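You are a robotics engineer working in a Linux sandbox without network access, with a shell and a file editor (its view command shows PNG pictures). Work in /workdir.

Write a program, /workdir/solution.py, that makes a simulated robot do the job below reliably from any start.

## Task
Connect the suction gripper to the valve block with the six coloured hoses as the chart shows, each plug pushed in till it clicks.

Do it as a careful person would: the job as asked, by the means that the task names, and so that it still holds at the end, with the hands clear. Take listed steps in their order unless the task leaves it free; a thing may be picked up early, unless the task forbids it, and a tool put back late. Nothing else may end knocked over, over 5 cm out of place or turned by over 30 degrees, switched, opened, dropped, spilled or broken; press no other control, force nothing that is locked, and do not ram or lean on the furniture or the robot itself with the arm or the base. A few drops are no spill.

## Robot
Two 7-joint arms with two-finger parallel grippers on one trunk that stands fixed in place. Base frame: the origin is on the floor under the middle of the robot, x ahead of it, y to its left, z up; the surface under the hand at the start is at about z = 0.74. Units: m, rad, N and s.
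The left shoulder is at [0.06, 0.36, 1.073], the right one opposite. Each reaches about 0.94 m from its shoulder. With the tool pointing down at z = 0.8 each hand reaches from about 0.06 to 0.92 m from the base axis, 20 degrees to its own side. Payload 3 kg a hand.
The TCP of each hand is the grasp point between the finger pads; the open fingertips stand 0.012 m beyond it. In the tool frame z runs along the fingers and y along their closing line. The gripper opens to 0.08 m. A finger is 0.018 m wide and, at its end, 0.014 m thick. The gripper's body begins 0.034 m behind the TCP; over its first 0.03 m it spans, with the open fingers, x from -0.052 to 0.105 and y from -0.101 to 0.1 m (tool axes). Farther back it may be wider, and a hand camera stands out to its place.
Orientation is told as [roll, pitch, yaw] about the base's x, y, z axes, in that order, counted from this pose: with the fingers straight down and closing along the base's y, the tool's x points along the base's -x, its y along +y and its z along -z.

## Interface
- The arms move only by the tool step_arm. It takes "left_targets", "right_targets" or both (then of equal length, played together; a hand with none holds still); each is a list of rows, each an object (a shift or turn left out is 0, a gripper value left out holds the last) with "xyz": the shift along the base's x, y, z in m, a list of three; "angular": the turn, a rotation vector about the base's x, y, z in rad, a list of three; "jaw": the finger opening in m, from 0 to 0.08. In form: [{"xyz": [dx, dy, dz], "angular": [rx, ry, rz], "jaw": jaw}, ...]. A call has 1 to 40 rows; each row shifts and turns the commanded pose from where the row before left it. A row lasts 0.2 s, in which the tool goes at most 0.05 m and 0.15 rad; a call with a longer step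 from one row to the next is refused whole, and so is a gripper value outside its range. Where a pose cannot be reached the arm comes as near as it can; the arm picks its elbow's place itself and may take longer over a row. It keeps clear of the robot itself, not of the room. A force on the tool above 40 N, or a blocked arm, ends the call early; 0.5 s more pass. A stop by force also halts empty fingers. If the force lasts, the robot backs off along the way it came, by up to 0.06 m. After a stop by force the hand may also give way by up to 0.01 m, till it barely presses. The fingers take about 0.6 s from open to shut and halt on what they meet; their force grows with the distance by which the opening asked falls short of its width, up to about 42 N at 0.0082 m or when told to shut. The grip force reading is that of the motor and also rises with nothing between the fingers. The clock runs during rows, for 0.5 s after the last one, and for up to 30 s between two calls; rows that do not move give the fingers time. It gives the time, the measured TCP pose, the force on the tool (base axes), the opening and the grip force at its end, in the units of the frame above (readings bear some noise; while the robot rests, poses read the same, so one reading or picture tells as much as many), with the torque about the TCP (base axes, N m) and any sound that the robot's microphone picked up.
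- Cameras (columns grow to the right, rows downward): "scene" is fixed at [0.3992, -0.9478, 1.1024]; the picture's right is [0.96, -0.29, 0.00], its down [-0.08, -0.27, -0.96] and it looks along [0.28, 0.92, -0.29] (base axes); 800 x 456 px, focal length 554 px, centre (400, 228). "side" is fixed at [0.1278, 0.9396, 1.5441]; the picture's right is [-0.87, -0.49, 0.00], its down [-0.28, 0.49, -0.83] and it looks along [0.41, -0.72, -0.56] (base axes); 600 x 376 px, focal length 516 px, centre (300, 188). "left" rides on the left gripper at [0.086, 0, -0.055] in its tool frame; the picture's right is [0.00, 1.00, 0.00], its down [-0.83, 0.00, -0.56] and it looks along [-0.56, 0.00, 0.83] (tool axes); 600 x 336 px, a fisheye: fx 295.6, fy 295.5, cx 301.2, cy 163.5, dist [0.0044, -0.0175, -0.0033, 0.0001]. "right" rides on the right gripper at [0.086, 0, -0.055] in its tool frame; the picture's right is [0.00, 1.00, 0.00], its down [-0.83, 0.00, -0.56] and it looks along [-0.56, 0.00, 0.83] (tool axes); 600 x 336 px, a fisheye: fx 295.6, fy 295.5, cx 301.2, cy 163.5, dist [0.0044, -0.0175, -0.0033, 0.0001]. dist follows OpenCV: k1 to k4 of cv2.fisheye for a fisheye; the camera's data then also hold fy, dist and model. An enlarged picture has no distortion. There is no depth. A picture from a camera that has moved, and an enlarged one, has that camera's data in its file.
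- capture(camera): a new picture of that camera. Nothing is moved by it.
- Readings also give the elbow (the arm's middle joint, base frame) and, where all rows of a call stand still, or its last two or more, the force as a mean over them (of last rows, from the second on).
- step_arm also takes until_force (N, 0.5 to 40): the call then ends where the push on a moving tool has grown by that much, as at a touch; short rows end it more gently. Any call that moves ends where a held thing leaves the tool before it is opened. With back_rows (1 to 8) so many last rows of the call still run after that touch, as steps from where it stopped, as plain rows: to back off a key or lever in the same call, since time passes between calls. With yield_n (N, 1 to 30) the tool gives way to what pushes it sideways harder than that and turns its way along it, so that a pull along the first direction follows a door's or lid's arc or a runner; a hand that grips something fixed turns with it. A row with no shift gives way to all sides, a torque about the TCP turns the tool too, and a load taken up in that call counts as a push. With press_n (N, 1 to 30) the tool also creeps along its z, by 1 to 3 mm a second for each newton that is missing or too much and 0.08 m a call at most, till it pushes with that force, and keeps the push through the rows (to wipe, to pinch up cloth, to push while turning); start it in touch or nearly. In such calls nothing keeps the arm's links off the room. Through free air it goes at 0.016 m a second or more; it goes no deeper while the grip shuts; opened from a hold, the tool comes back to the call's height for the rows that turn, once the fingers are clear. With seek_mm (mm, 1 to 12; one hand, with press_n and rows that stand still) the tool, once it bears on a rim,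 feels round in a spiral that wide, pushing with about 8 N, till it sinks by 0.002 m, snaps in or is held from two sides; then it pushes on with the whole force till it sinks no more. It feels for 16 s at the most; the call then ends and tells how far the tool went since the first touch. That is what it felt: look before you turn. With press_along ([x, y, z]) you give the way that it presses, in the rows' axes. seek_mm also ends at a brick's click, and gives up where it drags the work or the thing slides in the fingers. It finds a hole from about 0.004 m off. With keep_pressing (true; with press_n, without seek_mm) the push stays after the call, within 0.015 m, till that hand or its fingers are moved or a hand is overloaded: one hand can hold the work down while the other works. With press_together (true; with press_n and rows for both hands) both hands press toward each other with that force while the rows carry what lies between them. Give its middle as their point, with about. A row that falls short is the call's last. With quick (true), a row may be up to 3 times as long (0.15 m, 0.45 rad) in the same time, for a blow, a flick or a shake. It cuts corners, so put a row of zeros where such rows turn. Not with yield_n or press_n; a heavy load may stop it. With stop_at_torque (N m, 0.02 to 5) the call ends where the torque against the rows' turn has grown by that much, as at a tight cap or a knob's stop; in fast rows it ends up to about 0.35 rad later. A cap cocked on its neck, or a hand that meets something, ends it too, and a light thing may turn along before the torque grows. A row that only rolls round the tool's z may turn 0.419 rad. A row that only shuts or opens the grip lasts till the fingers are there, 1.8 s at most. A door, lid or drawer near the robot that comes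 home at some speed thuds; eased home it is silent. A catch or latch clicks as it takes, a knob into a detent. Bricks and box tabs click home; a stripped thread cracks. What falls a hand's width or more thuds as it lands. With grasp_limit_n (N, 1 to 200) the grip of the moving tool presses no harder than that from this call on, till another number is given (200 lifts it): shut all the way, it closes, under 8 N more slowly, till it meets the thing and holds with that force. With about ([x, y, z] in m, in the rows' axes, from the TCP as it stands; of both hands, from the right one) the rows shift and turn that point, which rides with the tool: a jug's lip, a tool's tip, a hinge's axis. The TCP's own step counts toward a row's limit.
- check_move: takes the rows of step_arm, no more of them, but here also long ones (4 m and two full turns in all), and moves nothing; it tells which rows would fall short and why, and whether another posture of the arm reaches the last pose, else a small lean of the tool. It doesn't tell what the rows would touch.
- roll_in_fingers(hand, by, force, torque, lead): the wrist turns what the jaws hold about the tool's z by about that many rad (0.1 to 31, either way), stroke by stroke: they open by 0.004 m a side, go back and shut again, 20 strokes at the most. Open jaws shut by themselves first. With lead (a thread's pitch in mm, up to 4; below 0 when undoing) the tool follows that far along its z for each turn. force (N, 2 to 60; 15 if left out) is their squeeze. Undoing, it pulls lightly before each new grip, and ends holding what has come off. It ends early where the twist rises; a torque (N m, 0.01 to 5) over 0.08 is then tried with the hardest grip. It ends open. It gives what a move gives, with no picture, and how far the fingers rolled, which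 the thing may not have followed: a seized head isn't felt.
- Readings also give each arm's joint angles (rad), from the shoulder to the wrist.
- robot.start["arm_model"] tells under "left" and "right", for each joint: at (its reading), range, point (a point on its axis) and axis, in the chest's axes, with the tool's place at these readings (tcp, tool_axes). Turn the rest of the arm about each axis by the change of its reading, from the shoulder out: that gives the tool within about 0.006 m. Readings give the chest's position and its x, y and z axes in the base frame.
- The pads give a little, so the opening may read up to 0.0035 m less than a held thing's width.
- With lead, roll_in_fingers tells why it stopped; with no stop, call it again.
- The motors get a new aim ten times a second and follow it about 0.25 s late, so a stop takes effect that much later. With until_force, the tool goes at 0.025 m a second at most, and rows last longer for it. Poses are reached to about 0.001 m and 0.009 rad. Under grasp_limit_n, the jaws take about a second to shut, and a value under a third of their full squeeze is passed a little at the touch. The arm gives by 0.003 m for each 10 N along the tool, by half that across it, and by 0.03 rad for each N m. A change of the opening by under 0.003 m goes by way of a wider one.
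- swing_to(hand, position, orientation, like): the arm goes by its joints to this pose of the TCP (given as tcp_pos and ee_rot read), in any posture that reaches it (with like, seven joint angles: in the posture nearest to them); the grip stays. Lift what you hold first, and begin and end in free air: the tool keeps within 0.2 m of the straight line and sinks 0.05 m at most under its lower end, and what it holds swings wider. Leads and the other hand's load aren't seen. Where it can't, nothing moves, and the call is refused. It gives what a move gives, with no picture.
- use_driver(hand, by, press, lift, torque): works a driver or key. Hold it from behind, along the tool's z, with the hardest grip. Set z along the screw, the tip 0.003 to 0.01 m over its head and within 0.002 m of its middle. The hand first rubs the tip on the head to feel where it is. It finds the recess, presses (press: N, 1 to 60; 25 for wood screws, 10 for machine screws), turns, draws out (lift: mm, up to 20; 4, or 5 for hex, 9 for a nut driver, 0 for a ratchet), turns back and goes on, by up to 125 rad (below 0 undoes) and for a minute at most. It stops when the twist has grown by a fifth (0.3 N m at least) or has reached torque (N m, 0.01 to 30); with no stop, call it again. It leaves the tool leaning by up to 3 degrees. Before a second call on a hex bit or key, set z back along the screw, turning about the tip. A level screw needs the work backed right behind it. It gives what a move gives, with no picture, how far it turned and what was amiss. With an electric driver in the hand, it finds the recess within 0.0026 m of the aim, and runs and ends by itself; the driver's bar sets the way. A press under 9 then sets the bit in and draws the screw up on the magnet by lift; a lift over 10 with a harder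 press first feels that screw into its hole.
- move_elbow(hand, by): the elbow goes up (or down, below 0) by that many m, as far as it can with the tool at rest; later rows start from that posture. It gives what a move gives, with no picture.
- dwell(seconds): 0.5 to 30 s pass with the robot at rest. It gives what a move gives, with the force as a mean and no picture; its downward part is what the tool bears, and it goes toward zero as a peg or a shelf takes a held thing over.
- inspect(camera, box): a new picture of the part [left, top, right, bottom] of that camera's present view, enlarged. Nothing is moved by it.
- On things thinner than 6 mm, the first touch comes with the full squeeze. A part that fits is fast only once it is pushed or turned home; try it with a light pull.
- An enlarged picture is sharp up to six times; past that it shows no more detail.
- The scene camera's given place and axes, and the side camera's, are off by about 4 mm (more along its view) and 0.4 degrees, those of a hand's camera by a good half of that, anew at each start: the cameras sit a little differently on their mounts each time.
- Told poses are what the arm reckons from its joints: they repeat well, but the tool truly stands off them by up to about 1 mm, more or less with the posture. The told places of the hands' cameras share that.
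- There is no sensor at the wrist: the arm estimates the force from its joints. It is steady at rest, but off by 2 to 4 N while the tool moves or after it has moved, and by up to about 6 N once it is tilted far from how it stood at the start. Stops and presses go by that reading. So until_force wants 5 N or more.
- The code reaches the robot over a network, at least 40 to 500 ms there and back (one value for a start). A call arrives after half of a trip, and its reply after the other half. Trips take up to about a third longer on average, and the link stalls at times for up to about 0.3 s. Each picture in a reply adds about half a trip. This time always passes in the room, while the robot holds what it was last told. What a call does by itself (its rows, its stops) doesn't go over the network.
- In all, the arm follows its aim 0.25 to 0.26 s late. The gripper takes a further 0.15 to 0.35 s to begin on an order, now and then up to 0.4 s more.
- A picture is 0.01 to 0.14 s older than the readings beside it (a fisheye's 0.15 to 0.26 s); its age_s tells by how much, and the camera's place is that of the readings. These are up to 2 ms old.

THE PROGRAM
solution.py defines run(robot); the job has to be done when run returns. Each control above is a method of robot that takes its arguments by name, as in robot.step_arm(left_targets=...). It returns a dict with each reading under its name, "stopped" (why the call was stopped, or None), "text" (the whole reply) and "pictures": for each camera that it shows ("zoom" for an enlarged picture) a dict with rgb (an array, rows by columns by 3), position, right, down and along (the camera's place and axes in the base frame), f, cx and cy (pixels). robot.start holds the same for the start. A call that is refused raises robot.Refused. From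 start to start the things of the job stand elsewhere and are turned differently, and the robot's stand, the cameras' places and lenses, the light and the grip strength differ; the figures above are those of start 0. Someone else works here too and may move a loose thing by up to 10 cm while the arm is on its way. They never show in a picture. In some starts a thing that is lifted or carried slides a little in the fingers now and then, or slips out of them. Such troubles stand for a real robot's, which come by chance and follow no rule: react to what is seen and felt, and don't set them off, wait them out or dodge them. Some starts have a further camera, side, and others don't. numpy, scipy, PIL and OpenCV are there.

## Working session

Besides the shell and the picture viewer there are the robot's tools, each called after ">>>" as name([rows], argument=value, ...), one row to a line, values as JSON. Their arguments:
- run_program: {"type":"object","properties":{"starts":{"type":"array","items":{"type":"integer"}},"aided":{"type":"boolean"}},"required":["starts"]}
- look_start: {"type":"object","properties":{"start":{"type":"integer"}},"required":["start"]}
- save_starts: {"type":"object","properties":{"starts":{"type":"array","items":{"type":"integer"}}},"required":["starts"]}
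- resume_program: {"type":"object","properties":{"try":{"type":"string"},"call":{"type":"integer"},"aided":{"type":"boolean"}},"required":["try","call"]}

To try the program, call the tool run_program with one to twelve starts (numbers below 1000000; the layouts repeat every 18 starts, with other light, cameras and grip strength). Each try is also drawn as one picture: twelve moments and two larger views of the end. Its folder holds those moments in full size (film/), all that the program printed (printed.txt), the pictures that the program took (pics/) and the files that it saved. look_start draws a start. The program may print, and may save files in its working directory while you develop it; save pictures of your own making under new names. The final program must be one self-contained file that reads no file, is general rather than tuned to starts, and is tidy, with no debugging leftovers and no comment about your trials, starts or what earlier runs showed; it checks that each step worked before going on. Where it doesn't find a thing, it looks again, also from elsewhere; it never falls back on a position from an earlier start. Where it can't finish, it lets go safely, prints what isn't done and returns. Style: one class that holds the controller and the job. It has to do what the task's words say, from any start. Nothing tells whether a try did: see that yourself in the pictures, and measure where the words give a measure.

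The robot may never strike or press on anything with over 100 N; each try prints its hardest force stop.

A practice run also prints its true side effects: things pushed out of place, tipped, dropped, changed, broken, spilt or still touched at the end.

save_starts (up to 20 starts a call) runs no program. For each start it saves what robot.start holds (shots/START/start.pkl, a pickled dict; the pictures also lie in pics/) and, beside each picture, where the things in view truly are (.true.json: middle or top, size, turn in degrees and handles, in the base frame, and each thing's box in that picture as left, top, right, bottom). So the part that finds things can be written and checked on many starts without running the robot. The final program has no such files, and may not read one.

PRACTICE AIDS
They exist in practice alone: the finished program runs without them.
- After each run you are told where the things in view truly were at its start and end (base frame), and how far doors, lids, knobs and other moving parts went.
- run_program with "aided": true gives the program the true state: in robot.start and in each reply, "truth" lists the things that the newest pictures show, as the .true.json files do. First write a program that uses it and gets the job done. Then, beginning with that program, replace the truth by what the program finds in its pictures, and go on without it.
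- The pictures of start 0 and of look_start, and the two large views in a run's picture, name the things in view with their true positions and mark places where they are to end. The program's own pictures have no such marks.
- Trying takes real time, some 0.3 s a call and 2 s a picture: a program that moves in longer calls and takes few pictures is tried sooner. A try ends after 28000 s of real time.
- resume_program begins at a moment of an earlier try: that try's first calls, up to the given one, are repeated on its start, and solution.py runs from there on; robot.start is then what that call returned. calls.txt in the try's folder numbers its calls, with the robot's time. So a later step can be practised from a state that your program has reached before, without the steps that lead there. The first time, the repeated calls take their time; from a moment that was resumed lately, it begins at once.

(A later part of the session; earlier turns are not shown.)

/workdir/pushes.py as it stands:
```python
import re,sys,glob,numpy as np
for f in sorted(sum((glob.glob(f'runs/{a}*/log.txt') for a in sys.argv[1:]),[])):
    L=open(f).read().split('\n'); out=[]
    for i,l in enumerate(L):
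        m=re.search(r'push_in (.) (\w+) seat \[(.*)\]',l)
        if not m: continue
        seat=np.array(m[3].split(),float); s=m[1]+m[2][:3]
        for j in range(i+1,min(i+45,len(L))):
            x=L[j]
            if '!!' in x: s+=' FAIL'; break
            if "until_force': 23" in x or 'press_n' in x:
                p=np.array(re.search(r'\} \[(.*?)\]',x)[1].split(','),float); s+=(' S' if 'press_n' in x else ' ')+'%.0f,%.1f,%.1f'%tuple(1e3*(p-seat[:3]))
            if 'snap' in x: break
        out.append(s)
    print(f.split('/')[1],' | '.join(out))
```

>>> run_program(starts=[112,108,110,113,114,116,119,120,121,122,123,109])

```text
start 112: the program ran to its end; ended at 741 s after 312 calls; force stops 0; side effects: none; picture: runs/014_start112/film.png
truly, at the start (base frame, m): blue hose middle [0.753, -0.151, 0.743]; blue hose plug middle [0.744, 0.161, 0.747], turned -176.0 degrees; blue hose plug middle [0.784, -0.459, 0.747], turned -165.0 degrees; red hose middle [0.568, 0.023, 0.743]; red hose plug middle [0.596, 0.333, 0.747], turned 175.0 degrees; red hose plug middle [0.523, -0.285, 0.747], turned 166.0 degrees; yellow hose middle [0.721, 0.019, 0.743]; yellow hose plug middle [0.738, 0.33, 0.747], turned 177.0 degrees; yellow hose plug middle [0.707, -0.291, 0.747], turned -176.0 degrees; green hose middle [0.605, -0.147, 0.744]; green hose plug middle [0.594, 0.162, 0.747], turned -174.0 degrees; green hose plug middle [0.657, -0.45, 0.747], turned -157.0 degrees; black hose middle [0.707, 0.056, 0.745]; black hose plug middle [0.657, 0.363, 0.747], turned -172.0 degrees; black hose plug middle [0.741, -0.251, 0.747], turned 176.0 degrees; orange hose middle [0.612, -0.088, 0.743]
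truly, at the end (base frame, m): blue hose middle [0.67, -0.001, 0.757]; blue hose plug middle [0.764, 0.249, 0.776], turned 92.0 degrees; blue hose plug middle [0.764, -0.236, 0.776], turned -91.0 degrees; red hose middle [0.629, 0.025, 0.756]; red hose plug middle [0.764, 0.212, 0.776], turned 90.0 degrees; red hose plug middle [0.764, -0.16, 0.776], turned -90.0 degrees; yellow hose middle [0.668, -0.065, 0.756]; yellow hose plug middle [0.763, 0.173, 0.776], turned 91.0 degrees; yellow hose plug middle [0.764, -0.312, 0.776], turned -91.0 degrees; green hose middle [0.622, -0.024, 0.755]; green hose plug middle [0.764, 0.136, 0.776], turned 90.0 degrees; green hose plug middle [0.764, -0.198, 0.776], turned -90.0 degrees; black hose middle [0.658, -0.113, 0.755]; black hose plug middle [0.764, 0.097, 0.775], turned 90.0 degrees; black hose plug middle [0.763, -0.35, 0.776], turned -91.0 degrees; orange hose middle [0.641, -0.091, 0.756]
All six hoses are connected.
clock 741.0 wall 1733

start 108: the program ran to its end; ended at 586 s after 239 calls; force stops 0; side effects: none; picture: runs/014_start108/film.png
truly, at the start (base frame, m): blue hose middle [0.671, -0.115, 0.743]; blue hose plug middle [0.652, 0.196, 0.747], turned -176.0 degrees; blue hose plug middle [0.692, -0.426, 0.747], turned -170.0 degrees; red hose middle [0.569, 0.025, 0.743]; red hose plug middle [0.572, 0.337, 0.747], turned 179.0 degrees; red hose plug middle [0.566, -0.286, 0.747], turned 179.0 degrees; yellow hose middle [0.693, -0.051, 0.743]; yellow hose plug middle [0.685, 0.26, 0.747], turned -179.0 degrees; yellow hose plug middle [0.72, -0.361, 0.747], turned -170.0 degrees; green hose middle [0.615, -0.156, 0.744]; green hose plug middle [0.602, 0.156, 0.747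], turned -177.0 degrees; green hose plug middle [0.623, -0.467, 0.747], turned -178.0 degrees; black hose middle [0.735, -0.095, 0.743]; black hose plug middle [0.74, 0.217, 0.747], turned 179.0 degrees; black hose plug middle [0.73, -0.406, 0.747], turned 179.0 degrees; orange hose middle [0.631, 0.024, 0.743]
truly, at the end (base frame, m): blue hose middle [0.671, 0.008, 0.753]; blue hose plug middle [0.764, 0.25, 0.776], turned 90.0 degrees; blue hose plug middle [0.764, -0.236, 0.776], turned -90.0 degrees; red hose middle [0.628, 0.025, 0.757]; red hose plug middle [0.764, 0.212, 0.776], turned 90.0 degrees; red hose plug middle [0.764, -0.16, 0.776], turned -90.0 degrees; yellow hose middle [0.668, -0.069, 0.754]; yellow hose plug middle [0.764, 0.173, 0.776], turned 91.0 degrees; yellow hose plug middle [0.764, -0.312, 0.776], turned -91.0 degrees; green hose middle [0.622, -0.032, 0.754]; green hose plug middle [0.764, 0.136, 0.776], turned 90.0 degrees; green hose plug middle [0.763, -0.198, 0.776], turned -90.0 degrees; black hose middle [0.65, -0.125, 0.754]; black hose plug middle [0.764, 0.097, 0.776], turned 91.0 degrees; black hose plug middle [0.764, -0.35, 0.776], turned -91.0 degrees; orange hose middle [0.621, -0.108, 0.755]
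All six hoses are connected.
clock 585.5 wall 1134

start 110: the program ran to its end; ended at 664 s after 283 calls; force stops 0; side effects: none; picture: runs/014_start110/film.png
truly, at the start (base frame, m): blue hose middle [0.667, -0.11, 0.745]; blue hose plug middle [0.657, 0.202, 0.747], turned -176.0 degrees; blue hose plug middle [0.669, -0.421, 0.747], turned 180.0 degrees; red hose middle [0.567, 0.019, 0.743]; red hose plug middle [0.574, 0.331, 0.747], turned 175.0 degrees; red hose plug middle [0.563, -0.293, 0.747], turned 179.0 degrees; yellow hose middle [0.723, 0.08, 0.743]; yellow hose plug middle [0.741, 0.39, 0.747], turned 176.0 degrees; yellow hose plug middle [0.69, -0.23, 0.747], turned 176.0 degrees; green hose middle [0.601, -0.056, 0.746]; green hose plug middle [0.675, 0.243, 0.749], turned 158.0 degrees; green hose plug middle [0.582, -0.365, 0.747], turned -180.0 degrees; black hose middle [0.752, -0.117, 0.744]; black hose plug middle [0.682, 0.182, 0.747], turned -156.0 degrees; black hose plug middle [0.763, -0.426, 0.747], turned -177.0 degrees; orange hose middle [0.702, 0.081, 0.746]
truly, at the end (base frame, m): blue hose middle [0.668, 0.004, 0.761]; blue hose plug middle [0.764, 0.249, 0.776], turned -89.0 degrees; blue hose plug middle [0.764, -0.236, 0.775], turned 90.0 degrees; red hose middle [0.628, 0.026, 0.757]; red hose plug middle [0.764, 0.212, 0.776], turned 90.0 degrees; red hose plug middle [0.764, -0.16, 0.775], turned -90.0 degrees; yellow hose middle [0.668, -0.068, 0.753]; yellow hose plug middle [0.764, 0.173, 0.776], turned 91.0 degrees; yellow hose plug middle [0.764, -0.312, 0.776], turned -91.0 degrees; green hose middle [0.621, -0.031, 0.757]; green hose plug middle [0.764, 0.136, 0.776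], turned 90.0 degrees; green hose plug middle [0.764, -0.198, 0.776], turned -90.0 degrees; black hose middle [0.65, -0.125, 0.755]; black hose plug middle [0.764, 0.097, 0.776], turned 91.0 degrees; black hose plug middle [0.763, -0.35, 0.776], turned -91.0 degrees; orange hose middle [0.623, -0.105, 0.753]
All six hoses are connected.
clock 663.9 wall 1527

start 113: the program ran to its end; ended at 461 s after 224 calls; force stops 0; side effects: none; picture: runs/014_start113/film.png
truly, at the start (base frame, m): blue hose middle [0.657, -0.072, 0.744]; blue hose plug middle [0.594, 0.229, 0.747], turned -160.0 degrees; blue hose plug middle [0.658, -0.381, 0.747], turned 179.0 degrees; red hose middle [0.556, -0.057, 0.743]; red hose plug middle [0.557, 0.255, 0.747], turned 180.0 degrees; red hose plug middle [0.555, -0.368, 0.747], turned 180.0 degrees; yellow hose middle [0.69, 0.098, 0.743]; yellow hose plug middle [0.655, 0.406, 0.747], turned -176.0 degrees; yellow hose plug middle [0.701, -0.212, 0.747], turned -177.0 degrees; green hose middle [0.603, -0.12, 0.743]; green hose plug middle [0.591, 0.192, 0.747], turned -175.0 degrees; green hose plug middle [0.614, -0.431, 0.747], turned -178.0 degrees; black hose middle [0.719, -0.052, 0.743]; black hose plug middle [0.729, 0.26, 0.747], turned 178.0 degrees; black hose plug middle [0.709, -0.363, 0.747], turned 178.0 degrees; orange hose middle [0.664, 0.061, 0.744]
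truly, at the end (base frame, m): blue hose middle [0.669, 0.0, 0.761]; blue hose plug middle [0.764, 0.249, 0.776], turned 91.0 degrees; blue hose plug middle [0.764, -0.236, 0.776], turned -92.0 degrees; red hose middle [0.628, 0.025, 0.757]; red hose plug middle [0.764, 0.212, 0.776], turned 90.0 degrees; red hose plug middle [0.764, -0.16, 0.776], turned -91.0 degrees; yellow hose middle [0.665, -0.068, 0.754]; yellow hose plug middle [0.764, 0.173, 0.776], turned 91.0 degrees; yellow hose plug middle [0.763, -0.312, 0.776], turned -91.0 degrees; green hose middle [0.621, -0.031, 0.755]; green hose plug middle [0.764, 0.136, 0.776], turned 90.0 degrees; green hose plug middle [0.764, -0.198, 0.775], turned -91.0 degrees; black hose middle [0.662, -0.117, 0.756]; black hose plug middle [0.764, 0.097, 0.776], turned 91.0 degrees; black hose plug middle [0.764, -0.35, 0.776], turned -91.0 degrees; orange hose middle [0.651, -0.082, 0.754]
All six hoses are connected.
clock 460.5 wall 999

start 114: the program ran to its end; ended at 496 s after 214 calls; force stops 0; side effects: none; picture: runs/014_start114/film.png
truly, at the start (base frame, m): blue hose middle [0.67, -0.082, 0.743]; blue hose plug middle [0.662, 0.229, 0.747], turned -178.0 degrees; blue hose plug middle [0.679, -0.394, 0.747], turned -178.0 degrees; red hose middle [0.573, 0.052, 0.743]; red hose plug middle [0.593, 0.363, 0.747], turned 177.0 degrees; red hose plug middle [0.55, -0.259, 0.747], turned 176.0 degrees; yellow hose middle [0.742, 0.033, 0.744]; yellow hose plug middle [0.778, 0.342, 0.747], turned -7.0 degrees; yellow hose plug middle [0.702, -0.276, 0.747], turned -7.0 degrees; green hose middle [0.605, -0.151, 0.744]; green hose plug middle [0.556, 0.156, 0.747], turned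 -163.0 degrees; green hose plug middle [0.636, -0.461, 0.747], turned -175.0 degrees; black hose middle [0.733, 0.007, 0.744]; black hose plug middle [0.728, 0.315, 0.747], turned 171.0 degrees; black hose plug middle [0.723, -0.299, 0.747], turned 165.0 degrees; orange hose middle [0.614, -0.067, 0.744]
truly, at the end (base frame, m): blue hose middle [0.67, 0.011, 0.753]; blue hose plug middle [0.764, 0.25, 0.776], turned 90.0 degrees; blue hose plug middle [0.764, -0.236, 0.776], turned -91.0 degrees; red hose middle [0.628, 0.027, 0.756]; red hose plug middle [0.764, 0.212, 0.776], turned 90.0 degrees; red hose plug middle [0.764, -0.16, 0.775], turned -90.0 degrees; yellow hose middle [0.668, -0.071, 0.755]; yellow hose plug middle [0.764, 0.174, 0.776], turned -89.0 degrees; yellow hose plug middle [0.764, -0.312, 0.776], turned 89.0 degrees; green hose middle [0.621, -0.031, 0.756]; green hose plug middle [0.764, 0.136, 0.776], turned 90.0 degrees; green hose plug middle [0.764, -0.198, 0.776], turned -91.0 degrees; black hose middle [0.651, -0.126, 0.755]; black hose plug middle [0.764, 0.098, 0.776], turned 91.0 degrees; black hose plug middle [0.764, -0.35, 0.776], turned -91.0 degrees; orange hose middle [0.621, -0.108, 0.756]
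All six hoses are connected.
clock 495.6 wall 926

start 116: the program ran to its end; ended at 479 s after 207 calls; force stops 0; side effects: none; picture: runs/014_start116/film.png
truly, at the start (base frame, m): blue hose middle [0.671, -0.086, 0.743]; blue hose plug middle [0.662, 0.225, 0.747], turned -178.0 degrees; blue hose plug middle [0.68, -0.397, 0.747], turned -178.0 degrees; red hose middle [0.557, -0.001, 0.743]; red hose plug middle [0.557, 0.311, 0.747], turned 180.0 degrees; red hose plug middle [0.557, -0.312, 0.747], turned 180.0 degrees; yellow hose middle [0.719, 0.073, 0.743]; yellow hose plug middle [0.753, 0.383, 0.747], turned 177.0 degrees; yellow hose plug middle [0.688, -0.236, 0.747], turned 177.0 degrees; green hose middle [0.602, -0.105, 0.743]; green hose plug middle [0.603, 0.206, 0.747], turned -178.0 degrees; green hose plug middle [0.596, -0.417, 0.747], turned 179.0 degrees; black hose middle [0.738, 0.044, 0.744]; black hose plug middle [0.703, 0.349, 0.747], turned 178.0 degrees; black hose plug middle [0.751, -0.262, 0.747], turned 172.0 degrees; orange hose middle [0.625, -0.026, 0.743]
truly, at the end (base frame, m): blue hose middle [0.67, 0.009, 0.754]; blue hose plug middle [0.764, 0.25, 0.776], turned 90.0 degrees; blue hose plug middle [0.764, -0.236, 0.776], turned -90.0 degrees; red hose middle [0.628, 0.025, 0.756]; red hose plug middle [0.764, 0.212, 0.776], turned 90.0 degrees; red hose plug middle [0.764, -0.16, 0.776], turned -90.0 degrees; yellow hose middle [0.668, -0.069, 0.755]; yellow hose plug middle [0.764, 0.173, 0.776], turned 91.0 degrees; yellow hose plug middle [0.764, -0.312, 0.776], turned -91.0 degrees; green hose middle [0.621, -0.031, 0.756]; green hose plug middle [0.764, 0.136, 0.776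], turned 90.0 degrees; green hose plug middle [0.764, -0.198, 0.776], turned -90.0 degrees; black hose middle [0.65, -0.125, 0.755]; black hose plug middle [0.764, 0.097, 0.776], turned 91.0 degrees; black hose plug middle [0.764, -0.35, 0.776], turned -90.0 degrees; orange hose middle [0.621, -0.106, 0.755]
All six hoses are connected.
clock 479.1 wall 894

start 119: the program ran to its end; ended at 607 s after 249 calls; force stops 0; side effects: none; picture: runs/014_start119/film.png
truly, at the start (base frame, m): blue hose middle [0.638, -0.1, 0.743]; blue hose plug middle [0.652, 0.21, 0.747], turned -174.0 degrees; blue hose plug middle [0.632, -0.411, 0.747], turned -177.0 degrees; red hose middle [0.59, 0.077, 0.743]; red hose plug middle [0.617, 0.387, 0.747], turned 175.0 degrees; red hose plug middle [0.566, -0.233, 0.747], turned -180.0 degrees; yellow hose middle [0.746, 0.076, 0.744]; yellow hose plug middle [0.797, 0.383, 0.747], turned 167.0 degrees; yellow hose plug middle [0.695, -0.231, 0.747], turned 172.0 degrees; green hose middle [0.636, -0.086, 0.744]; green hose plug middle [0.614, 0.224, 0.747], turned 178.0 degrees; green hose plug middle [0.694, -0.391, 0.747], turned -166.0 degrees; black hose middle [0.729, -0.095, 0.743]; black hose plug middle [0.71, 0.216, 0.747], turned -176.0 degrees; black hose plug middle [0.748, -0.406, 0.747], turned -176.0 degrees; orange hose middle [0.577, 0.029, 0.744]
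truly, at the end (base frame, m): blue hose middle [0.667, 0.008, 0.761]; blue hose plug middle [0.764, 0.25, 0.776], turned 90.0 degrees; blue hose plug middle [0.763, -0.236, 0.775], turned -91.0 degrees; red hose middle [0.627, 0.026, 0.76]; red hose plug middle [0.764, 0.212, 0.776], turned 90.0 degrees; red hose plug middle [0.764, -0.16, 0.776], turned -90.0 degrees; yellow hose middle [0.663, -0.07, 0.757]; yellow hose plug middle [0.764, 0.173, 0.776], turned 91.0 degrees; yellow hose plug middle [0.763, -0.312, 0.776], turned -91.0 degrees; green hose middle [0.624, -0.02, 0.752]; green hose plug middle [0.764, 0.136, 0.776], turned 90.0 degrees; green hose plug middle [0.764, -0.198, 0.776], turned -91.0 degrees; black hose middle [0.657, -0.125, 0.755]; black hose plug middle [0.764, 0.097, 0.776], turned 91.0 degrees; black hose plug middle [0.763, -0.35, 0.775], turned -90.0 degrees; orange hose middle [0.621, -0.107, 0.757]
All six hoses are connected.
clock 606.9 wall 1267

start 120: the program ran to its end; ended at 432 s after 213 calls; force stops 0; side effects: none; picture: runs/014_start120/film.png
truly, at the start (base frame, m): blue hose middle [0.76, 0.017, 0.743]; blue hose plug middle [0.743, 0.328, 0.747], turned -173.0 degrees; blue hose plug middle [0.758, -0.294, 0.747], turned 179.0 degrees; red hose middle [0.601, -0.037, 0.744]; red hose plug middle [0.66, 0.269, 0.747], turned 172.0 degrees; red hose plug middle [0.543, -0.343, 0.747], turned 170.0 degrees; yellow hose middle [0.701, 0.003, 0.743]; yellow hose plug middle [0.716, 0.314, 0.747], turned 177.0 degrees; yellow hose plug middle [0.686, -0.308, 0.747], turned 177.0 degrees; green hose middle [0.631, -0.126, 0.743]; green hose plug middle [0.587, 0.182, 0.747], turned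 -169.0 degrees; green hose plug middle [0.648, -0.436, 0.747], turned -177.0 degrees; black hose middle [0.738, -0.062, 0.743]; black hose plug middle [0.729, 0.249, 0.747], turned -178.0 degrees; black hose plug middle [0.746, -0.373, 0.747], turned -178.0 degrees; orange hose middle [0.661, 0.034, 0.744]
truly, at the end (base frame, m): blue hose middle [0.671, 0.006, 0.754]; blue hose plug middle [0.764, 0.249, 0.776], turned 91.0 degrees; blue hose plug middle [0.764, -0.236, 0.776], turned -90.0 degrees; red hose middle [0.629, 0.026, 0.756]; red hose plug middle [0.764, 0.212, 0.776], turned 90.0 degrees; red hose plug middle [0.764, -0.16, 0.776], turned -91.0 degrees; yellow hose middle [0.669, -0.068, 0.756]; yellow hose plug middle [0.764, 0.173, 0.775], turned 91.0 degrees; yellow hose plug middle [0.763, -0.312, 0.776], turned -91.0 degrees; green hose middle [0.621, -0.029, 0.756]; green hose plug middle [0.764, 0.136, 0.776], turned 90.0 degrees; green hose plug middle [0.764, -0.198, 0.775], turned -90.0 degrees; black hose middle [0.649, -0.124, 0.755]; black hose plug middle [0.764, 0.097, 0.776], turned 91.0 degrees; black hose plug middle [0.763, -0.35, 0.776], turned -90.0 degrees; orange hose middle [0.623, -0.099, 0.754]
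All six hoses are connected.
clock 431.5 wall 828

start 121: the program ran to its end; ended at 446 s after 216 calls; force stops 0; side effects: none; picture: runs/014_start121/film.png
truly, at the start (base frame, m): blue hose middle [0.668, -0.103, 0.743]; blue hose plug middle [0.666, 0.208, 0.747], turned -180.0 degrees; blue hose plug middle [0.67, -0.415, 0.747], turned -180.0 degrees; red hose middle [0.556, -0.005, 0.743]; red hose plug middle [0.561, 0.306, 0.747], turned 179.0 degrees; red hose plug middle [0.551, -0.317, 0.747], turned 179.0 degrees; yellow hose middle [0.692, -0.022, 0.743]; yellow hose plug middle [0.698, 0.289, 0.747], turned 179.0 degrees; yellow hose plug middle [0.686, -0.334, 0.747], turned 179.0 degrees; green hose middle [0.577, -0.125, 0.743]; green hose plug middle [0.598, 0.186, 0.747], turned 176.0 degrees; green hose plug middle [0.556, -0.436, 0.747], turned 176.0 degrees; black hose middle [0.714, -0.105, 0.743]; black hose plug middle [0.723, 0.207, 0.747], turned 178.0 degrees; black hose plug middle [0.705, -0.416, 0.747], turned 178.0 degrees; orange hose middle [0.537, 0.058, 0.743]
truly, at the end (base frame, m): blue hose middle [0.667, 0.008, 0.754]; blue hose plug middle [0.764, 0.25, 0.776], turned 90.0 degrees; blue hose plug middle [0.764, -0.236, 0.776], turned -90.0 degrees; red hose middle [0.628, 0.026, 0.757]; red hose plug middle [0.764, 0.212, 0.776], turned 90.0 degrees; red hose plug middle [0.764, -0.16, 0.776], turned -90.0 degrees; yellow hose middle [0.67, -0.068, 0.754]; yellow hose plug middle [0.764, 0.174, 0.776], turned 90.0 degrees; yellow hose plug middle [0.764, -0.312, 0.776], turned -90.0 degrees; green hose middle [0.622, -0.031, 0.754]; green hose plug middle [0.764, 0.136, 0.776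], turned 90.0 degrees; green hose plug middle [0.764, -0.198, 0.776], turned -90.0 degrees; black hose middle [0.651, -0.125, 0.754]; black hose plug middle [0.764, 0.098, 0.776], turned 91.0 degrees; black hose plug middle [0.764, -0.35, 0.776], turned -91.0 degrees; orange hose middle [0.622, -0.107, 0.756]
All six hoses are connected.
clock 445.9 wall 822

start 122: the program ran to its end; ended at 692 s after 294 calls; force stops 0; side effects: none; picture: runs/014_start122/film.png
truly, at the start (base frame, m): blue hose middle [0.669, -0.12, 0.743]; blue hose plug middle [0.67, 0.192, 0.747], turned 179.0 degrees; blue hose plug middle [0.669, -0.431, 0.747], turned 180.0 degrees; red hose middle [0.566, 0.02, 0.743]; red hose plug middle [0.599, 0.324, 0.747], turned 163.0 degrees; red hose plug middle [0.617, -0.282, 0.747], turned -164.0 degrees; yellow hose middle [0.699, 0.003, 0.743]; yellow hose plug middle [0.691, 0.314, 0.747], turned -178.0 degrees; yellow hose plug middle [0.707, -0.308, 0.747], turned -178.0 degrees; green hose middle [0.598, -0.08, 0.745]; green hose plug middle [0.646, 0.227, 0.747], turned 176.0 degrees; green hose plug middle [0.542, -0.386, 0.747], turned 173.0 degrees; black hose middle [0.743, 0.009, 0.743]; black hose plug middle [0.725, 0.32, 0.747], turned -177.0 degrees; black hose plug middle [0.761, -0.302, 0.747], turned -177.0 degrees; orange hose middle [0.646, -0.001, 0.743]
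truly, at the end (base frame, m): blue hose middle [0.669, 0.008, 0.757]; blue hose plug middle [0.764, 0.249, 0.776], turned 91.0 degrees; blue hose plug middle [0.764, -0.236, 0.776], turned -91.0 degrees; red hose middle [0.655, 0.06, 0.759]; red hose plug middle [0.764, 0.212, 0.776], turned 90.0 degrees; red hose plug middle [0.764, -0.16, 0.776], turned -90.0 degrees; yellow hose middle [0.668, -0.068, 0.753]; yellow hose plug middle [0.764, 0.173, 0.776], turned 91.0 degrees; yellow hose plug middle [0.764, -0.312, 0.776], turned -91.0 degrees; green hose middle [0.647, -0.07, 0.763]; green hose plug middle [0.764, 0.135, 0.775], turned -89.0 degrees; green hose plug middle [0.764, -0.198, 0.776], turned 90.0 degrees; black hose middle [0.65, -0.125, 0.753]; black hose plug middle [0.764, 0.097, 0.776], turned 91.0 degrees; black hose plug middle [0.763, -0.35, 0.776], turned -91.0 degrees; orange hose middle [0.625, -0.094, 0.755]
All six hoses are connected.
clock 691.8 wall 1528

start 123: the program ran to its end; ended at 491 s after 211 calls; force stops 0; side effects: none; picture: runs/014_start123/film.png
truly, at the start (base frame, m): blue hose middle [0.633, -0.103, 0.743]; blue hose plug middle [0.631, 0.209, 0.747], turned -178.0 degrees; blue hose plug middle [0.629, -0.414, 0.747], turned -179.0 degrees; red hose middle [0.551, -0.083, 0.743]; red hose plug middle [0.551, 0.229, 0.747], turned -180.0 degrees; red hose plug middle [0.552, -0.394, 0.747], turned -180.0 degrees; yellow hose middle [0.702, 0.014, 0.743]; yellow hose plug middle [0.716, 0.322, 0.747], turned 166.0 degrees; yellow hose plug middle [0.699, -0.296, 0.747], turned 178.0 degrees; green hose middle [0.58, -0.009, 0.743]; green hose plug middle [0.566, 0.303, 0.747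], turned -177.0 degrees; green hose plug middle [0.595, -0.32, 0.747], turned -177.0 degrees; black hose middle [0.694, -0.095, 0.744]; black hose plug middle [0.736, 0.211, 0.747], turned 167.0 degrees; black hose plug middle [0.682, -0.406, 0.747], turned 178.0 degrees; orange hose middle [0.656, -0.036, 0.743]
truly, at the end (base frame, m): blue hose middle [0.665, 0.003, 0.757]; blue hose plug middle [0.764, 0.249, 0.776], turned 91.0 degrees; blue hose plug middle [0.763, -0.236, 0.775], turned -91.0 degrees; red hose middle [0.628, 0.026, 0.757]; red hose plug middle [0.764, 0.212, 0.776], turned 90.0 degrees; red hose plug middle [0.764, -0.16, 0.775], turned -90.0 degrees; yellow hose middle [0.668, -0.069, 0.753]; yellow hose plug middle [0.764, 0.173, 0.776], turned 91.0 degrees; yellow hose plug middle [0.764, -0.312, 0.776], turned -90.0 degrees; green hose middle [0.621, -0.031, 0.755]; green hose plug middle [0.764, 0.136, 0.776], turned 90.0 degrees; green hose plug middle [0.764, -0.198, 0.775], turned -90.0 degrees; black hose middle [0.651, -0.124, 0.753]; black hose plug middle [0.764, 0.097, 0.776], turned 91.0 degrees; black hose plug middle [0.763, -0.35, 0.776], turned -90.0 degrees; orange hose middle [0.641, -0.077, 0.756]
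All six hoses are connected.
clock 490.4 wall 915

start 109: the program ran to its end; ended at 710 s after 299 calls; force stops 0; side effects: none; picture: runs/014_start109/film.png
truly, at the start (base frame, m): blue hose middle [0.691, -0.191, 0.744]; blue hose plug middle [0.759, 0.11, 0.747], turned 163.0 degrees; blue hose plug middle [0.676, -0.5, 0.747], turned -179.0 degrees; red hose middle [0.551, -0.178, 0.743]; red hose plug middle [0.539, 0.134, 0.747], turned -178.0 degrees; red hose plug middle [0.563, -0.489, 0.747], turned -178.0 degrees; yellow hose middle [0.738, -0.075, 0.743]; yellow hose plug middle [0.695, 0.23, 0.747], turned -179.0 degrees; yellow hose plug middle [0.744, -0.377, 0.747], turned 165.0 degrees; green hose middle [0.606, -0.21, 0.743]; green hose plug middle [0.591, 0.102, 0.747], turned -177.0 degrees; green hose plug middle [0.621, -0.521, 0.747], turned -177.0 degrees; black hose middle [0.715, -0.224, 0.744]; black hose plug middle [0.763, 0.078, 0.747], turned 158.0 degrees; black hose plug middle [0.709, -0.534, 0.747], turned 178.0 degrees; orange hose middle [0.645, -0.035, 0.743]
truly, at the end (base frame, m): blue hose middle [0.666, -0.093, 0.758]; blue hose plug middle [0.764, 0.149, 0.776], turned 91.0 degrees; blue hose plug middle [0.763, -0.336, 0.776], turned -91.0 degrees; red hose middle [0.628, -0.077, 0.757]; red hose plug middle [0.764, 0.112, 0.776], turned 90.0 degrees; red hose plug middle [0.764, -0.26, 0.776], turned -90.0 degrees; yellow hose middle [0.666, -0.167, 0.756]; yellow hose plug middle [0.764, 0.074, 0.776], turned 90.0 degrees; yellow hose plug middle [0.763, -0.412, 0.776], turned -92.0 degrees; green hose middle [0.622, -0.129, 0.756]; green hose plug middle [0.764, 0.036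, 0.776], turned 90.0 degrees; green hose plug middle [0.764, -0.298, 0.776], turned -90.0 degrees; black hose middle [0.657, -0.223, 0.755]; black hose plug middle [0.764, -0.003, 0.776], turned 91.0 degrees; black hose plug middle [0.763, -0.45, 0.776], turned -91.0 degrees; orange hose middle [0.649, -0.242, 0.758]
All six hoses are connected.
clock 709.6 wall 1437
```

```bash
cd /workdir && rm -rf src_014 && cp -r src src_014 && python pushes.py 014 | cut -c1-330; for s in 108 109 110 112 113 114 116 119 120 121 122 123; do echo "$s missed $(grep -c MISSED runs/014_start$s/log.txt) declined $(grep -c 'close . None' runs/014_start$s/log.txt) setbacks $(grep -c 'Trying' runs/014_start$s/log.txt) relay $(grep -c 'RELAY' runs/014_start$s/log.txt) layouts $(grep -c ' laying' runs/014_start$s/log.txt) heard: $(grep -o "heard: [a-z, ]*" runs/014_start$s/log.txt | sort | uniq -c | tr '\n' ' ' | tr -s ' ')"; done; grep -h "Trying" runs/014_start*/log.txt; ls runs/014_start112/film
```

```text
014_start108 lbla 2,0.9,0.2 | rbla 3,1.5,0.4 | ryel 2,1.6,0.1 | lyel 4,0.9,0.3 | lblu 2,1.0,0.2 | rblu 4,1.6,0.2 | lgre 4,0.9,1.0 | rgre 5,1.5,-0.4 | rora 4,1.3,1.0 | lora 4,0.6,0.3 | lred 3,0.8,0.8 | rred 4,1.7,0.9
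014_start109 lbla -2,-0.4,0.9 | rbla -0,0.0,0.7 | lblu 2,-0.1,0.8 | rblu 2,-0.2,0.9 | ryel -2,0.1,-0.3 | lyel 2,0.1,1.1 | lora 3,-0.2,0.4 | rora 3,0.2,1.1 | lgre 1,-0.2,0.7 | rgre 2,-0.3,0.8 | rred 2,-0.1,0.2 | lred 1,-0.2,0.8
014_start110 lbla -2,0.0,0.0 | rbla -1,0.4,-2.1 S2,-0.4,4.5 S6,-0.3,1.8 | ryel 3,0.4,0.3 | lyel 1,-0.1,0.3 | rora 5,0.5,-0.4 | lora 5,0.3,0.7 | lblu 2,0.2,0.4 | rblu 5,0.3,0.1 | lgre 2,0.3,0.3 | rgre 4,0.7,0.3 | lred 3,0.0,0.1 | rred 4,0.6,0.8
014_start112 rbla 1,0.7,0.6 | lbla 2,-0.7,0.7 | lblu 2,-0.4,0.0 | rblu 2,0.7,1.1 | lyel 2,-0.3,-0.4 | ryel 1,0.5,0.4 | lgre 2,-0.4,0.6 | rgre -0,0.8,0.3 | rred 2,0.7,0.7 | lred 3,-0.3,0.5 | lora -8,-0.2,-3.5 S-2,-0.2,-11.5 S-2,-0.2,-11.6 -7,-0.7,-3.4 S-1,-0.2,-12.0 S-1,-0.2,-12.1 FAIL | lora 3,-0.4,0.1 | rora 2,0.8,0.5
014_start113 lbla 1,0.1,0.2 | rbla 3,-0.1,0.4 | ryel 1,0.1,0.3 | lyel 2,-0.1,0.4 | rora 3,-0.1,0.2 | lora 1,-0.5,0.9 | lblu 3,0.0,0.6 | rblu 2,-0.2,1.0 | rgre 3,-0.1,0.2 | lgre 2,-0.2,0.9 | lred 2,0.1,0.9 | rred 2,-0.3,0.2
014_start114 rbla 2,0.1,0.4 | lbla 2,-0.7,0.8 | lyel 1,-0.8,0.1 | ryel 2,0.2,0.4 | rblu 2,0.2,0.7 | lblu 2,-0.6,-0.1 | lora 7,-0.7,-3.2 S12,-0.8,-3.0 | rora 4,0.4,0.4 | lgre 2,-0.5,0.4 | rgre 2,0.4,1.0 | lred 3,-0.8,0.6 | rred 3,0.0,0.6
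014_start116 lbla 2,-0.1,0.4 | rbla 2,0.0,0.7 | ryel 1,-0.2,0.4 | lyel 2,0.3,0.4 | rblu 1,0.0,0.6 | lblu 3,-0.1,1.0 | rora 3,0.2,0.2 | lora 4,0.1,0.1 | lgre 3,0.2,0.4 | rgre 2,0.1,1.1 | lred 3,0.0,0.6 | rred 2,-0.3,0.1
014_start119 ryel 3,-1.2,-1.0 | lyel 3,-0.8,0.3 | lbla 2,-1.1,0.3 | rbla 1,-1.4,0.3 | lgre 3,-0.8,-0.6 | rgre 4,-1.3,0.0 | lblu 4,-1.1,0.5 | rblu 3,-1.3,0.3 | lora 5,-0.7,0.4 | rora 3,-1.5,0.9 | rred 4,-1.2,-0.2 | lred 3,-0.8,0.8
014_start120 lblu 1,-0.3,0.6 | rblu 1,-0.4,-0.5 | lbla 1,-0.6,1.1 | rbla 2,-0.5,0.3 | rora 3,-0.5,0.6 | lora 3,-0.7,0.5 | lyel 1,-0.5,0.2 | ryel 0,-0.3,-0.3 | lred 4,-0.7,1.1 | rred 2,-0.3,0.3 | lgre -7,-0.4,0.3 S4,0.2,1.7 | rgre 2,-0.2,0.0
014_start121 lbla -1,0.2,0.8 | rbla 0,1.1,0.4 | ryel 2,1.0,0.8 | lyel 1,0.3,0.3 | rblu 2,1.1,0.7 | lblu 1,0.1,0.5 | lgre 3,0.3,1.0 | rgre 3,1.0,0.8 | rora 3,0.8,0.6 | lora 3,0.5,0.7 | lred 1,0.3,0.5 | rred 3,1.0,0.7
014_start122 lbla 1,0.0,0.2 | rbla 1,-0.2,0.1 | lyel -0,0.0,0.1 | ryel -0,0.2,1.0 | lblu 1,0.0,-2.8 | rblu 1,0.0,0.5 | rred 1,-0.2,-3.2 | lred 3,0.0,0.5 | rora 0,0.0,-1.0 | lora 4,0.0,1.0 | lgre 5,0.1,-0.4 | rgre 1,-0.1,0.9
014_start123 lbla -1,-0.2,0.0 | rbla 0,0.3,0.1 | lyel 3,-0.1,-1.1 | ryel 3,0.1,0.6 | rora 3,0.5,-0.2 | lora 4,-0.3,-0.8 | lblu 3,0.0,-0.3 | rblu 3,0.3,-0.3 | lgre 3,0.0,-0.3 | rgre 3,0.5,0.1 | lred 4,0.1,-0.7 | rred 2,0.4,0.4
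108 missed 1 declined 0 setbacks 0 relay 0 layouts 2 heard:  12 heard: snap 
109 missed 0 declined 2 setbacks 0 relay 1 layouts 6 heard:  12 heard: snap 
110 missed 0 declined 9 setbacks 0 relay 1 layouts 2 heard:  12 heard: snap 1 heard: thud 
112 missed 3 declined 4 setbacks 1 relay 0 layouts 3 heard:  12 heard: snap 
113 missed 0 declined 0 setbacks 1 relay 0 layouts 1 heard:  12 heard: snap 
114 missed 0 declined 0 setbacks 0 relay 0 layouts 1 heard:  12 heard: snap 
116 missed 0 declined 0 setbacks 0 relay 0 layouts 1 heard:  12 heard: snap 
119 missed 0 declined 3 setbacks 0 relay 0 layouts 2 heard:  12 heard: snap 
120 missed 0 declined 0 setbacks 0 relay 0 layouts 1 heard:  12 heard: snap 
121 missed 0 declined 0 setbacks 0 relay 0 layouts 1 heard:  12 heard: snap 
122 missed 7 declined 0 setbacks 0 relay 1 layouts 1 heard:  12 heard: snap 
123 missed 0 declined 1 setbacks 0 relay 0 layouts 1 heard:  12 heard: snap 
 666.1 Trying again: the orange plug in the left hand did not click.
  37.8 Trying again: a move ended early (it fell short).
00_0s.png
01_35s.png
02_62s.png
03_107s.png
04_137s.png
05_175s.png
06_218s.png
07_275s.png
08_345s.png
09_481s.png
10_603s.png
11_741s.png
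```

View /workdir/runs/014_start112/film.png

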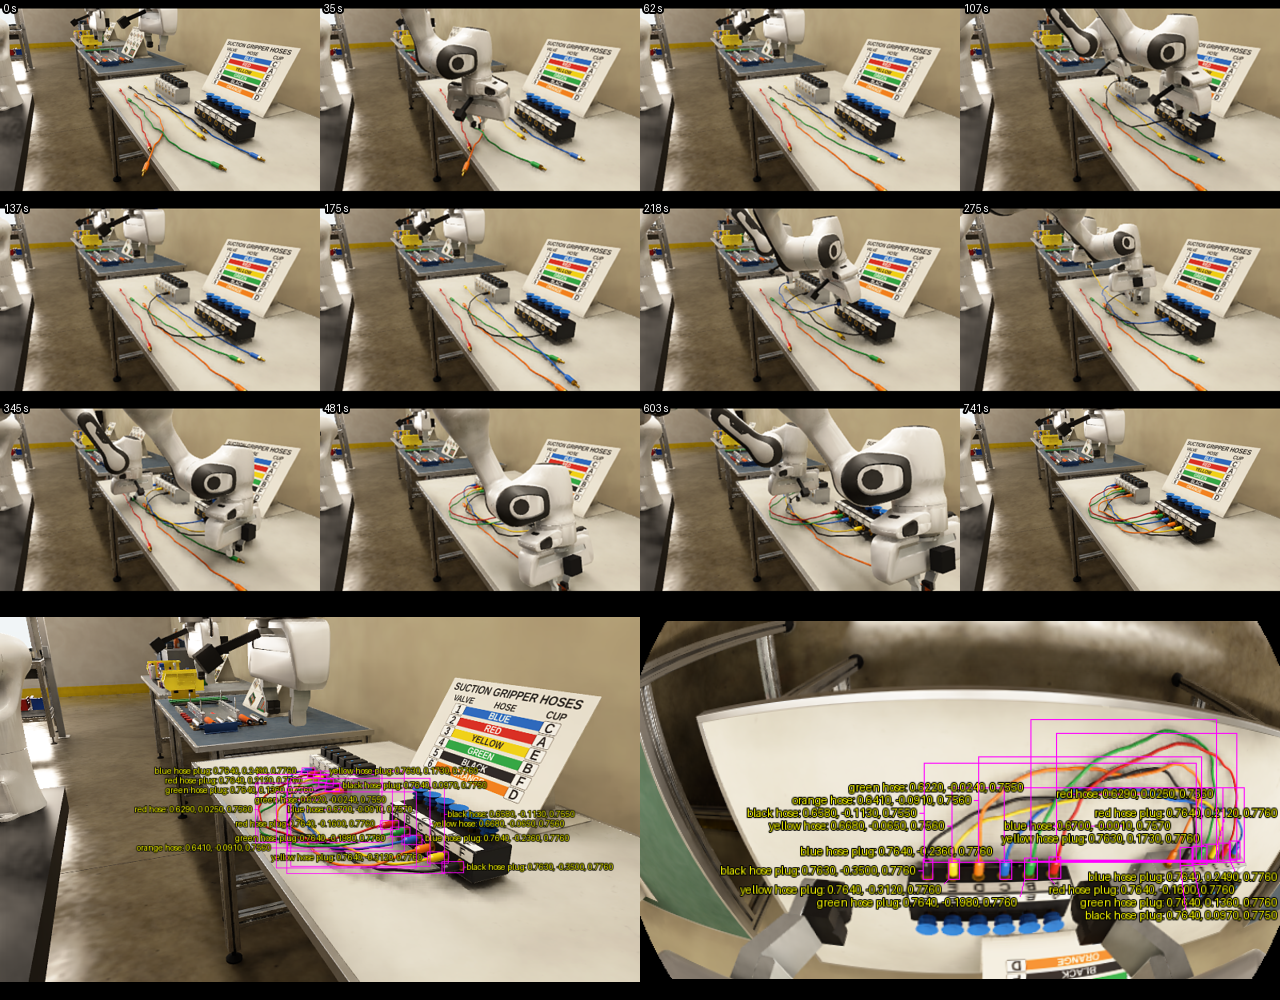

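```bash
cd /workdir && W=190 ./hl 014 110 0 400
```

```text
16 NEXT black call 15 m001
16 take r: black plug [.765 -.44 .754 1.625 .2] d=-.014 c=1.83
29 close r None None m002
34 take r: black plug [.763 -.421 .756 -1.52 -.5] c=1.93
42 close r None .81 m004
47 take r: black plug [.763 -.42 .756 -1.503 -.5] c=3.43
55 close r None None m006
61 take r: black plug [.763 -.421 .756 -1.482 -.5] c=4.93
69 close r None .81 m008
75 take r: black plug [.764 -.44 .754 1.621 .2] d=-.014 c=3.33 > rp d=-.014 c=3.33 1.15 m010
89 laying r: ([.633, -.505, .775, 1.571, .2 ,])
108 take r: black READY [.631 -.483 .755 -1.584 .26] c=.00 > rR c=.00 1.48 m012
124 drawing [.631 -.661 .835 -1.571 .26] 3.8
129 drawing None inf
129 take l: black SHALLOW [.679 -.07 .757 1.505 .1] c=.30
136 close l None 1.02 m014
141 drawing None inf
141 take l: black SHALLOW [.68 -.07 .757 1.556 .1] c=1.80
148 close l None .99 m016
153 drawing None inf
153 take l: black SHALLOW [.679 -.069 .757 1.52 .1] c=3.30
161 close l None 1.0 m018
166 drawing None inf
166 take l: black plug [.68 -.069 .756 1.521 0.] c=6.48
173 close l None 1.0 m020
178 drawing None inf
185 drawing None inf
185 RELAY [([.63, -.65, .9]), ([.63, -.65, 1.24]), ([.61, -.55, 1.39]), ([.61, -.11, 1.39]), ([.61, -.12, 1.31]), ([.61, -.25, 1.2]), ([.61, -.41, 1.05]), ([.61, -.55, .92]), ([.61, -.64, .8
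210 drawing [.613 -.661 .835 -1.571 .26] 3.8
210 take l: black hose [.655 -.162 .754 1.436 -.2] d=.113 jaw=.014 c=2.82
217 close l None None m024
222 drawing [.613 -.661 .835 -1.571 .26] 3.8
227 drawing None inf
227 take l: black plug [.684 -.083 .758 1.383 -.2] c=2.08 > lp d=-.014 c=2.03 1.56 m027
241 laying l: ([.653, .403, .777, 1.571, 0. ,]), r: ([.653, -.178, .82 , -1.571, .26 ,])
259 drawing [.664 -.239 .835 -1.598 .26] .93
259 take l: black READY [.676 .386 .755 1.734 .26] c=.00 > lR c=.00 1.33 m029 | IN l | IN r
[the right tool went since the first touch: [.0034, -.0007, .0063]]
329 NEXT yellow call 129 m030
329 take l: yellow plug [.741 .321 .753 1.536 0.] c=1.68 > lR c=.00 1.34 m031
347 drawing [.703 .569 .835 1.549 .15] 1.87
353 drawing None inf
358 drawing None inf
358 take r: yellow SHALLOW [.684 -.016 .757 -1.572 .1] c=.30 > rS c=.30 1.25 m034 | IN r | IN l
```

```bash
cd /workdir && W=170 ./hl 014 122 280 700; echo; W=170 ./hl 014 113 0 60; grep -n -B3 -A2 "fell short" runs/014_start113/log.txt | cut -c1-260 | head -20
```

```text
280 MISSED l None
286 drawing None inf
286 take l: blue SHALLOW [.655 -.088 .757 1.534 .1] c=3.30 > lS c=1.80 1.55 m019
301 MISSED l None
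306 drawing None inf
306 take l: blue SHALLOW [.655 -.088 .757 1.533 .1] c=4.80 > lp d=-.014 c=2.03 1.55 m021
321 MISSED l None
326 drawing None inf
326 take l: blue SHALLOW [.655 -.088 .757 1.538 .1] c=4.80 > lS c=3.30 1.55 m023
342 MISSED l None
347 drawing None inf
347 take l: blue SHALLOW [.655 -.088 .757 1.538 .1] c=6.30 > lp d=-.014 c=3.53 1.54 m025
364 MISSED l None
369 drawing None inf
369 take l: blue SHALLOW [.655 -.089 .757 1.527 .1] c=6.30 > lS c=4.80 1.56 m027
384 MISSED l None
389 drawing None inf
395 drawing None inf
395 RELAY [([.63, -.65, .9]), ([.63, -.65, 1.24]), ([.59, -.55, 1.39]), ([.59, .07, 1.39]), ([.59, .06, 1.31]), ([.59, -.07, 1.2]), ([.59, -.23, 1.05]), ([.59, -.37, .92]
423 drawing [.596 -.547 .835 -1.496 .26] .93
423 take l: blue SHALLOW [.542 .125 .757 1.775 .1] c=.30 > lS c=.30 1.47 m031 | IN l | IN r
475 NEXT red call 201 m032
475 take l: red READY [.594 .286 .755 1.226 .26] c=.00 > lR c=.00 1.53 m033
492 drawing [.599 .482 .835 1.491 .26] .9
497 drawing [.605 .58 .835 1.552 .26] 2.29
497 take r: red SHALLOW [.599 -.107 .757 -1.561 .1] c=1.80 > rS c=1.80 1.54 m035 | IN r | IN l
551 NEXT orange call 234 m036
551 take l: orange READY [.659 .296 .755 1.541 .26] c=.00, r: orange SHALLOW [.632 -.3 .757 -1.616 .1] c=.30 > lR c=.00 1.49 m037 > rS c=.30 1.58 m038 | IN r | IN l
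613 NEXT green call 262 m039
613 take r: green READY [.56 -.405 .755 -1.357 .26] c=.00 > rR c=.00 1.49 m040
631 drawing [.604 -.495 .835 -1.563 .26] 1.36
636 drawing [.6 -.542 .835 -1.527 .26] 1.12
636 take l: green READY [.584 .094 .755 1.354 .26] c=.00 > lR c=.00 1.52 m042 | IN l | IN r
682 check_ports
691 END wall 1528

26 NEXT black call 21 m001
26 take r: black plug [.71 -.382 .756 -1.614 -.8] d=-.014 c=2.13
[right hand out of reach, approached as far as the arm can: row 20 (row 20: the arm is stretched; short by .005 m and .105 rad)]
37 !! take a move ended early (it fell short)
37 Trying again: a move ended early (it fell short).
43 take r: black plug [.707 -.383 .756 -1.587 -.8] d=-.014 c=2.13 > rp d=-.014 c=2.13 1.54 m003
59 laying r: ([.653, -.504, .776, -1.571, -.8 ,])
32-  26.5 take {'r': 'black plug [ 0.71  -0.382  0.756 -1.614 -0.8    0.   ] d=-0.014 jaw=0.026 c=2.13'}
33-  37.8     #22 r n=37  [0.7607, -0.3951, 0.9623] [-0.002, 0.448, 0.148] err [ 50.6 -13.2  72.3] F [-1.8, -0.8, -0.9] w 0.0263 J [ 0.   1.1 -0.2  0.5  0.1  1.9 -0.2]
34-            ['right hand out of reach, approached as far as the arm can: row 20 (row 20: the arm is stretched; short by 0.005 m and 0.105 rad)']
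35:  37.8   !! take a move ended early (it fell short)
36:  37.8 Trying again: a move ended early (it fell short).
37-  43.8     #23 l n=22  [0.4991, 0.2, 1.0353] [0.001, 0.002, 0.002] err [-0.3  0.3  0.3] F [1.3, 0.3, 0.2] w 0.0801 J [ 0.3 -0.2  0.1  2.4  0.   1.   0.3]
38-  43.8     #23 r n=22  [0.4993, -0.2999, 1.0343] [0.007, 0.004, 0.0] err [-0.1  0.4 -0.7] F [-1.5, -0.8, 0.1] w 0.0795 J [ 0.3 -0.3 -0.2  2.5 -0.   0.9  0.2]
```

```bash
cd /workdir && cat > sheet.py <<'E'
"""sheet.py OUT SIZE COLS files... : contact sheet"""
import sys,cv2,numpy as np,glob,os
out,size,cols=sys.argv[1],int(sys.argv[2]),int(sys.argv[3])
fs=[sorted(glob.glob(a))[0] for a in sys.argv[4:]]
ims=[]
for f in fs:
    im=cv2.imread(f); s=size/im.shape[1]; im=cv2.resize(im,None,fx=s,fy=s,interpolation=cv2.INTER_CUBIC if s>1 else cv2.INTER_AREA)
    cv2.putText(im,os.path.basename(f)[:8],(3,12),0,.4,(0,255,255),1); ims.append(im)
h=max(i.shape[0] for i in ims); w=max(i.shape[1] for i in ims)
ims=[np.pad(i,((0,h-i.shape[0]),(0,w-i.shape[1]),(0,0))) for i in ims]
ims+=[ims[0]*0]*(-len(ims)%cols)
cv2.imwrite(out,np.vstack([np.hstack(ims[k:k+cols]) for k in range(0,len(ims),cols)]))
E
R=runs/014_start110; python sheet.py v/a.jpg 300 4 $R/m002* $R/m004* $R/m006* $R/m010* $R/m014* $R/m016* runs/014_start122/m019* runs/014_start122/m021*; grep -n -B2 "thud" $R/log.txt | cut -c1-200; awk '$1>=262 && $1<=302' runs/014_start122/log.txt | cut -c1-200 | sed 's/ J \[.*//' | grep -v ends | head -30
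```

```text
280- 453.2     #183 l n=29  [0.73, 0.0591, 0.8502] [-0.002, -0.262, -0.002] err [ 0.3 -0.   0.2] F [1.0, -1.2, 1.1] w 0.0125 J [ 0.5  0.7 -0.1  1.6 -0.1  0.5  0.5]
281- 453.2     #183 r n=29  [0.7329, -0.274, 0.8491] [0.003, -0.101, -0.003] err [-0.   0.2 -0.9] F [2.0, -0.7, -1.1] w 0.0123 J [-0.   0.6  0.2  1.8 -0.2  0.6  0.3]
282:            ['heard: thud']
 263.6     #115 r n=5  [0.6357, -0.6708, 0.8352] [0.0, -0.267, -1.6] err [ 0.8 -0.3  0.2] F [0.6, 1.4, 2.1] w 0.0125
 265.2     #116 l n=4  [0.5014, 0.1992, 1.0341] [0.003, 0.002, -0.002] err [ 0.6 -0.2 -0.9] F [0.9, 1.3, 0.2] w 0.0796
 265.2     m016_map.jpg
 265.2 drawing None inf
 265.2 take {'l': 'blue SHALLOW [ 0.655 -0.088  0.757  1.534  0.1    0.   ] d=0.009 jaw=0.026 c=1.80'}
 272.0     #118 l n=21  [0.6552, -0.0874, 0.8158] [-0.002, -0.098, 1.532] err [ 0.   0.5 -1.5] F [0.4, 0.3, 1.0] w 0.0257
 272.0 close l blue SHALLOW [ 0.658 -0.079  0.757  1.545  0.1    0.   ] d=0.009 jaw=0.026 c=0.30 1.54 m017_close.jpg
 273.7     #120 l n=2  [0.6578, -0.0782, 0.7963] [-0.002, -0.098, 1.541] err [ 0.1  0.5 -1. ] F [2.2, 1.0, -0.5] w 0.0257
 275.1     #121 l n=3  [0.6581, -0.0785, 0.776] [-0.002, -0.098, 1.541] err [ 0.4  0.2 -1.3] F [1.4, 0.6, 0.8] w 0.0257
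 276.2     #122 l n=2  [0.6575, -0.0785, 0.7777] [0.0, -0.103, 1.548] err [-0.2  0.2  0.4] F [-0.5, 2.2, -1.2] w 0.0257
 279.4     #123 l n=12 {'until_force': 8} [0.6582, -0.0788, 0.7606] [0.0, -0.101, 1.548] err [ 0.5 -0.1  3.3] F [-0.2, 2.7, 5.6] w 0.0257
 280.8     #124 l n=3  [0.6579, -0.079, 0.8177] [0.0, -0.103, 1.548] err [ 0.2 -0.3  0.4] F [1.9, 1.0, 0.8] w 0.0257
 280.8 MISSED l None
 286.2     #125 l n=23  [0.501, 0.1998, 1.0357] [0.0, 0.001, 0.005] err [0.2 0.4 0.7] F [2.1, 1.6, -1.2] w 0.08
 286.2     m018_map.jpg
 286.2 drawing None inf
 286.2 take {'l': 'blue SHALLOW [ 0.655 -0.088  0.757  1.534  0.1    0.   ] d=0.009 jaw=0.026 c=3.30'}
 292.8     #127 l n=21  [0.6547, -0.0877, 0.818] [0.004, -0.101, 1.536] err [-0.4  0.3  0.7] F [1.9, 2.6, -0.4] w 0.0261
 292.8 close l blue SHALLOW [ 0.658 -0.078  0.757  1.545  0.1    0.   ] d=0.009 jaw=0.026 c=1.80 1.55 m019_close.jpg
 294.5     #129 l n=2  [0.6573, -0.0775, 0.798] [0.002, -0.1, 1.551] err [-0.3  1.   0.7] F [0.6, 2.2, -0.5] w 0.0261
 295.9     #130 l n=3  [0.6574, -0.0775, 0.7781] [0.002, -0.1, 1.551] err [-0.2  1.   0.8] F [-0.6, 0.5, -0.5] w 0.0261
 297.1     #131 l n=2  [0.6576, -0.0787, 0.7773] [0.002, -0.099, 1.541] err [-0.  -0.2 -0. ] F [2.2, 2.8, 1.8] w 0.0261
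 300.2     #132 l n=12 {'until_force': 8} [0.6575, -0.0792, 0.761] [0.004, -0.099, 1.541] err [-0.1 -0.7  3.7] F [-1.2, 2.3, 2.7] w 0.0261
 301.7     #133 l n=3  [0.6575, -0.0792, 0.8208] [0.002, -0.099, 1.543] err [ 0.   0.  -0.2] F [0.9, 1.3, 0.8] w 0.0261
 301.7 MISSED l None
```

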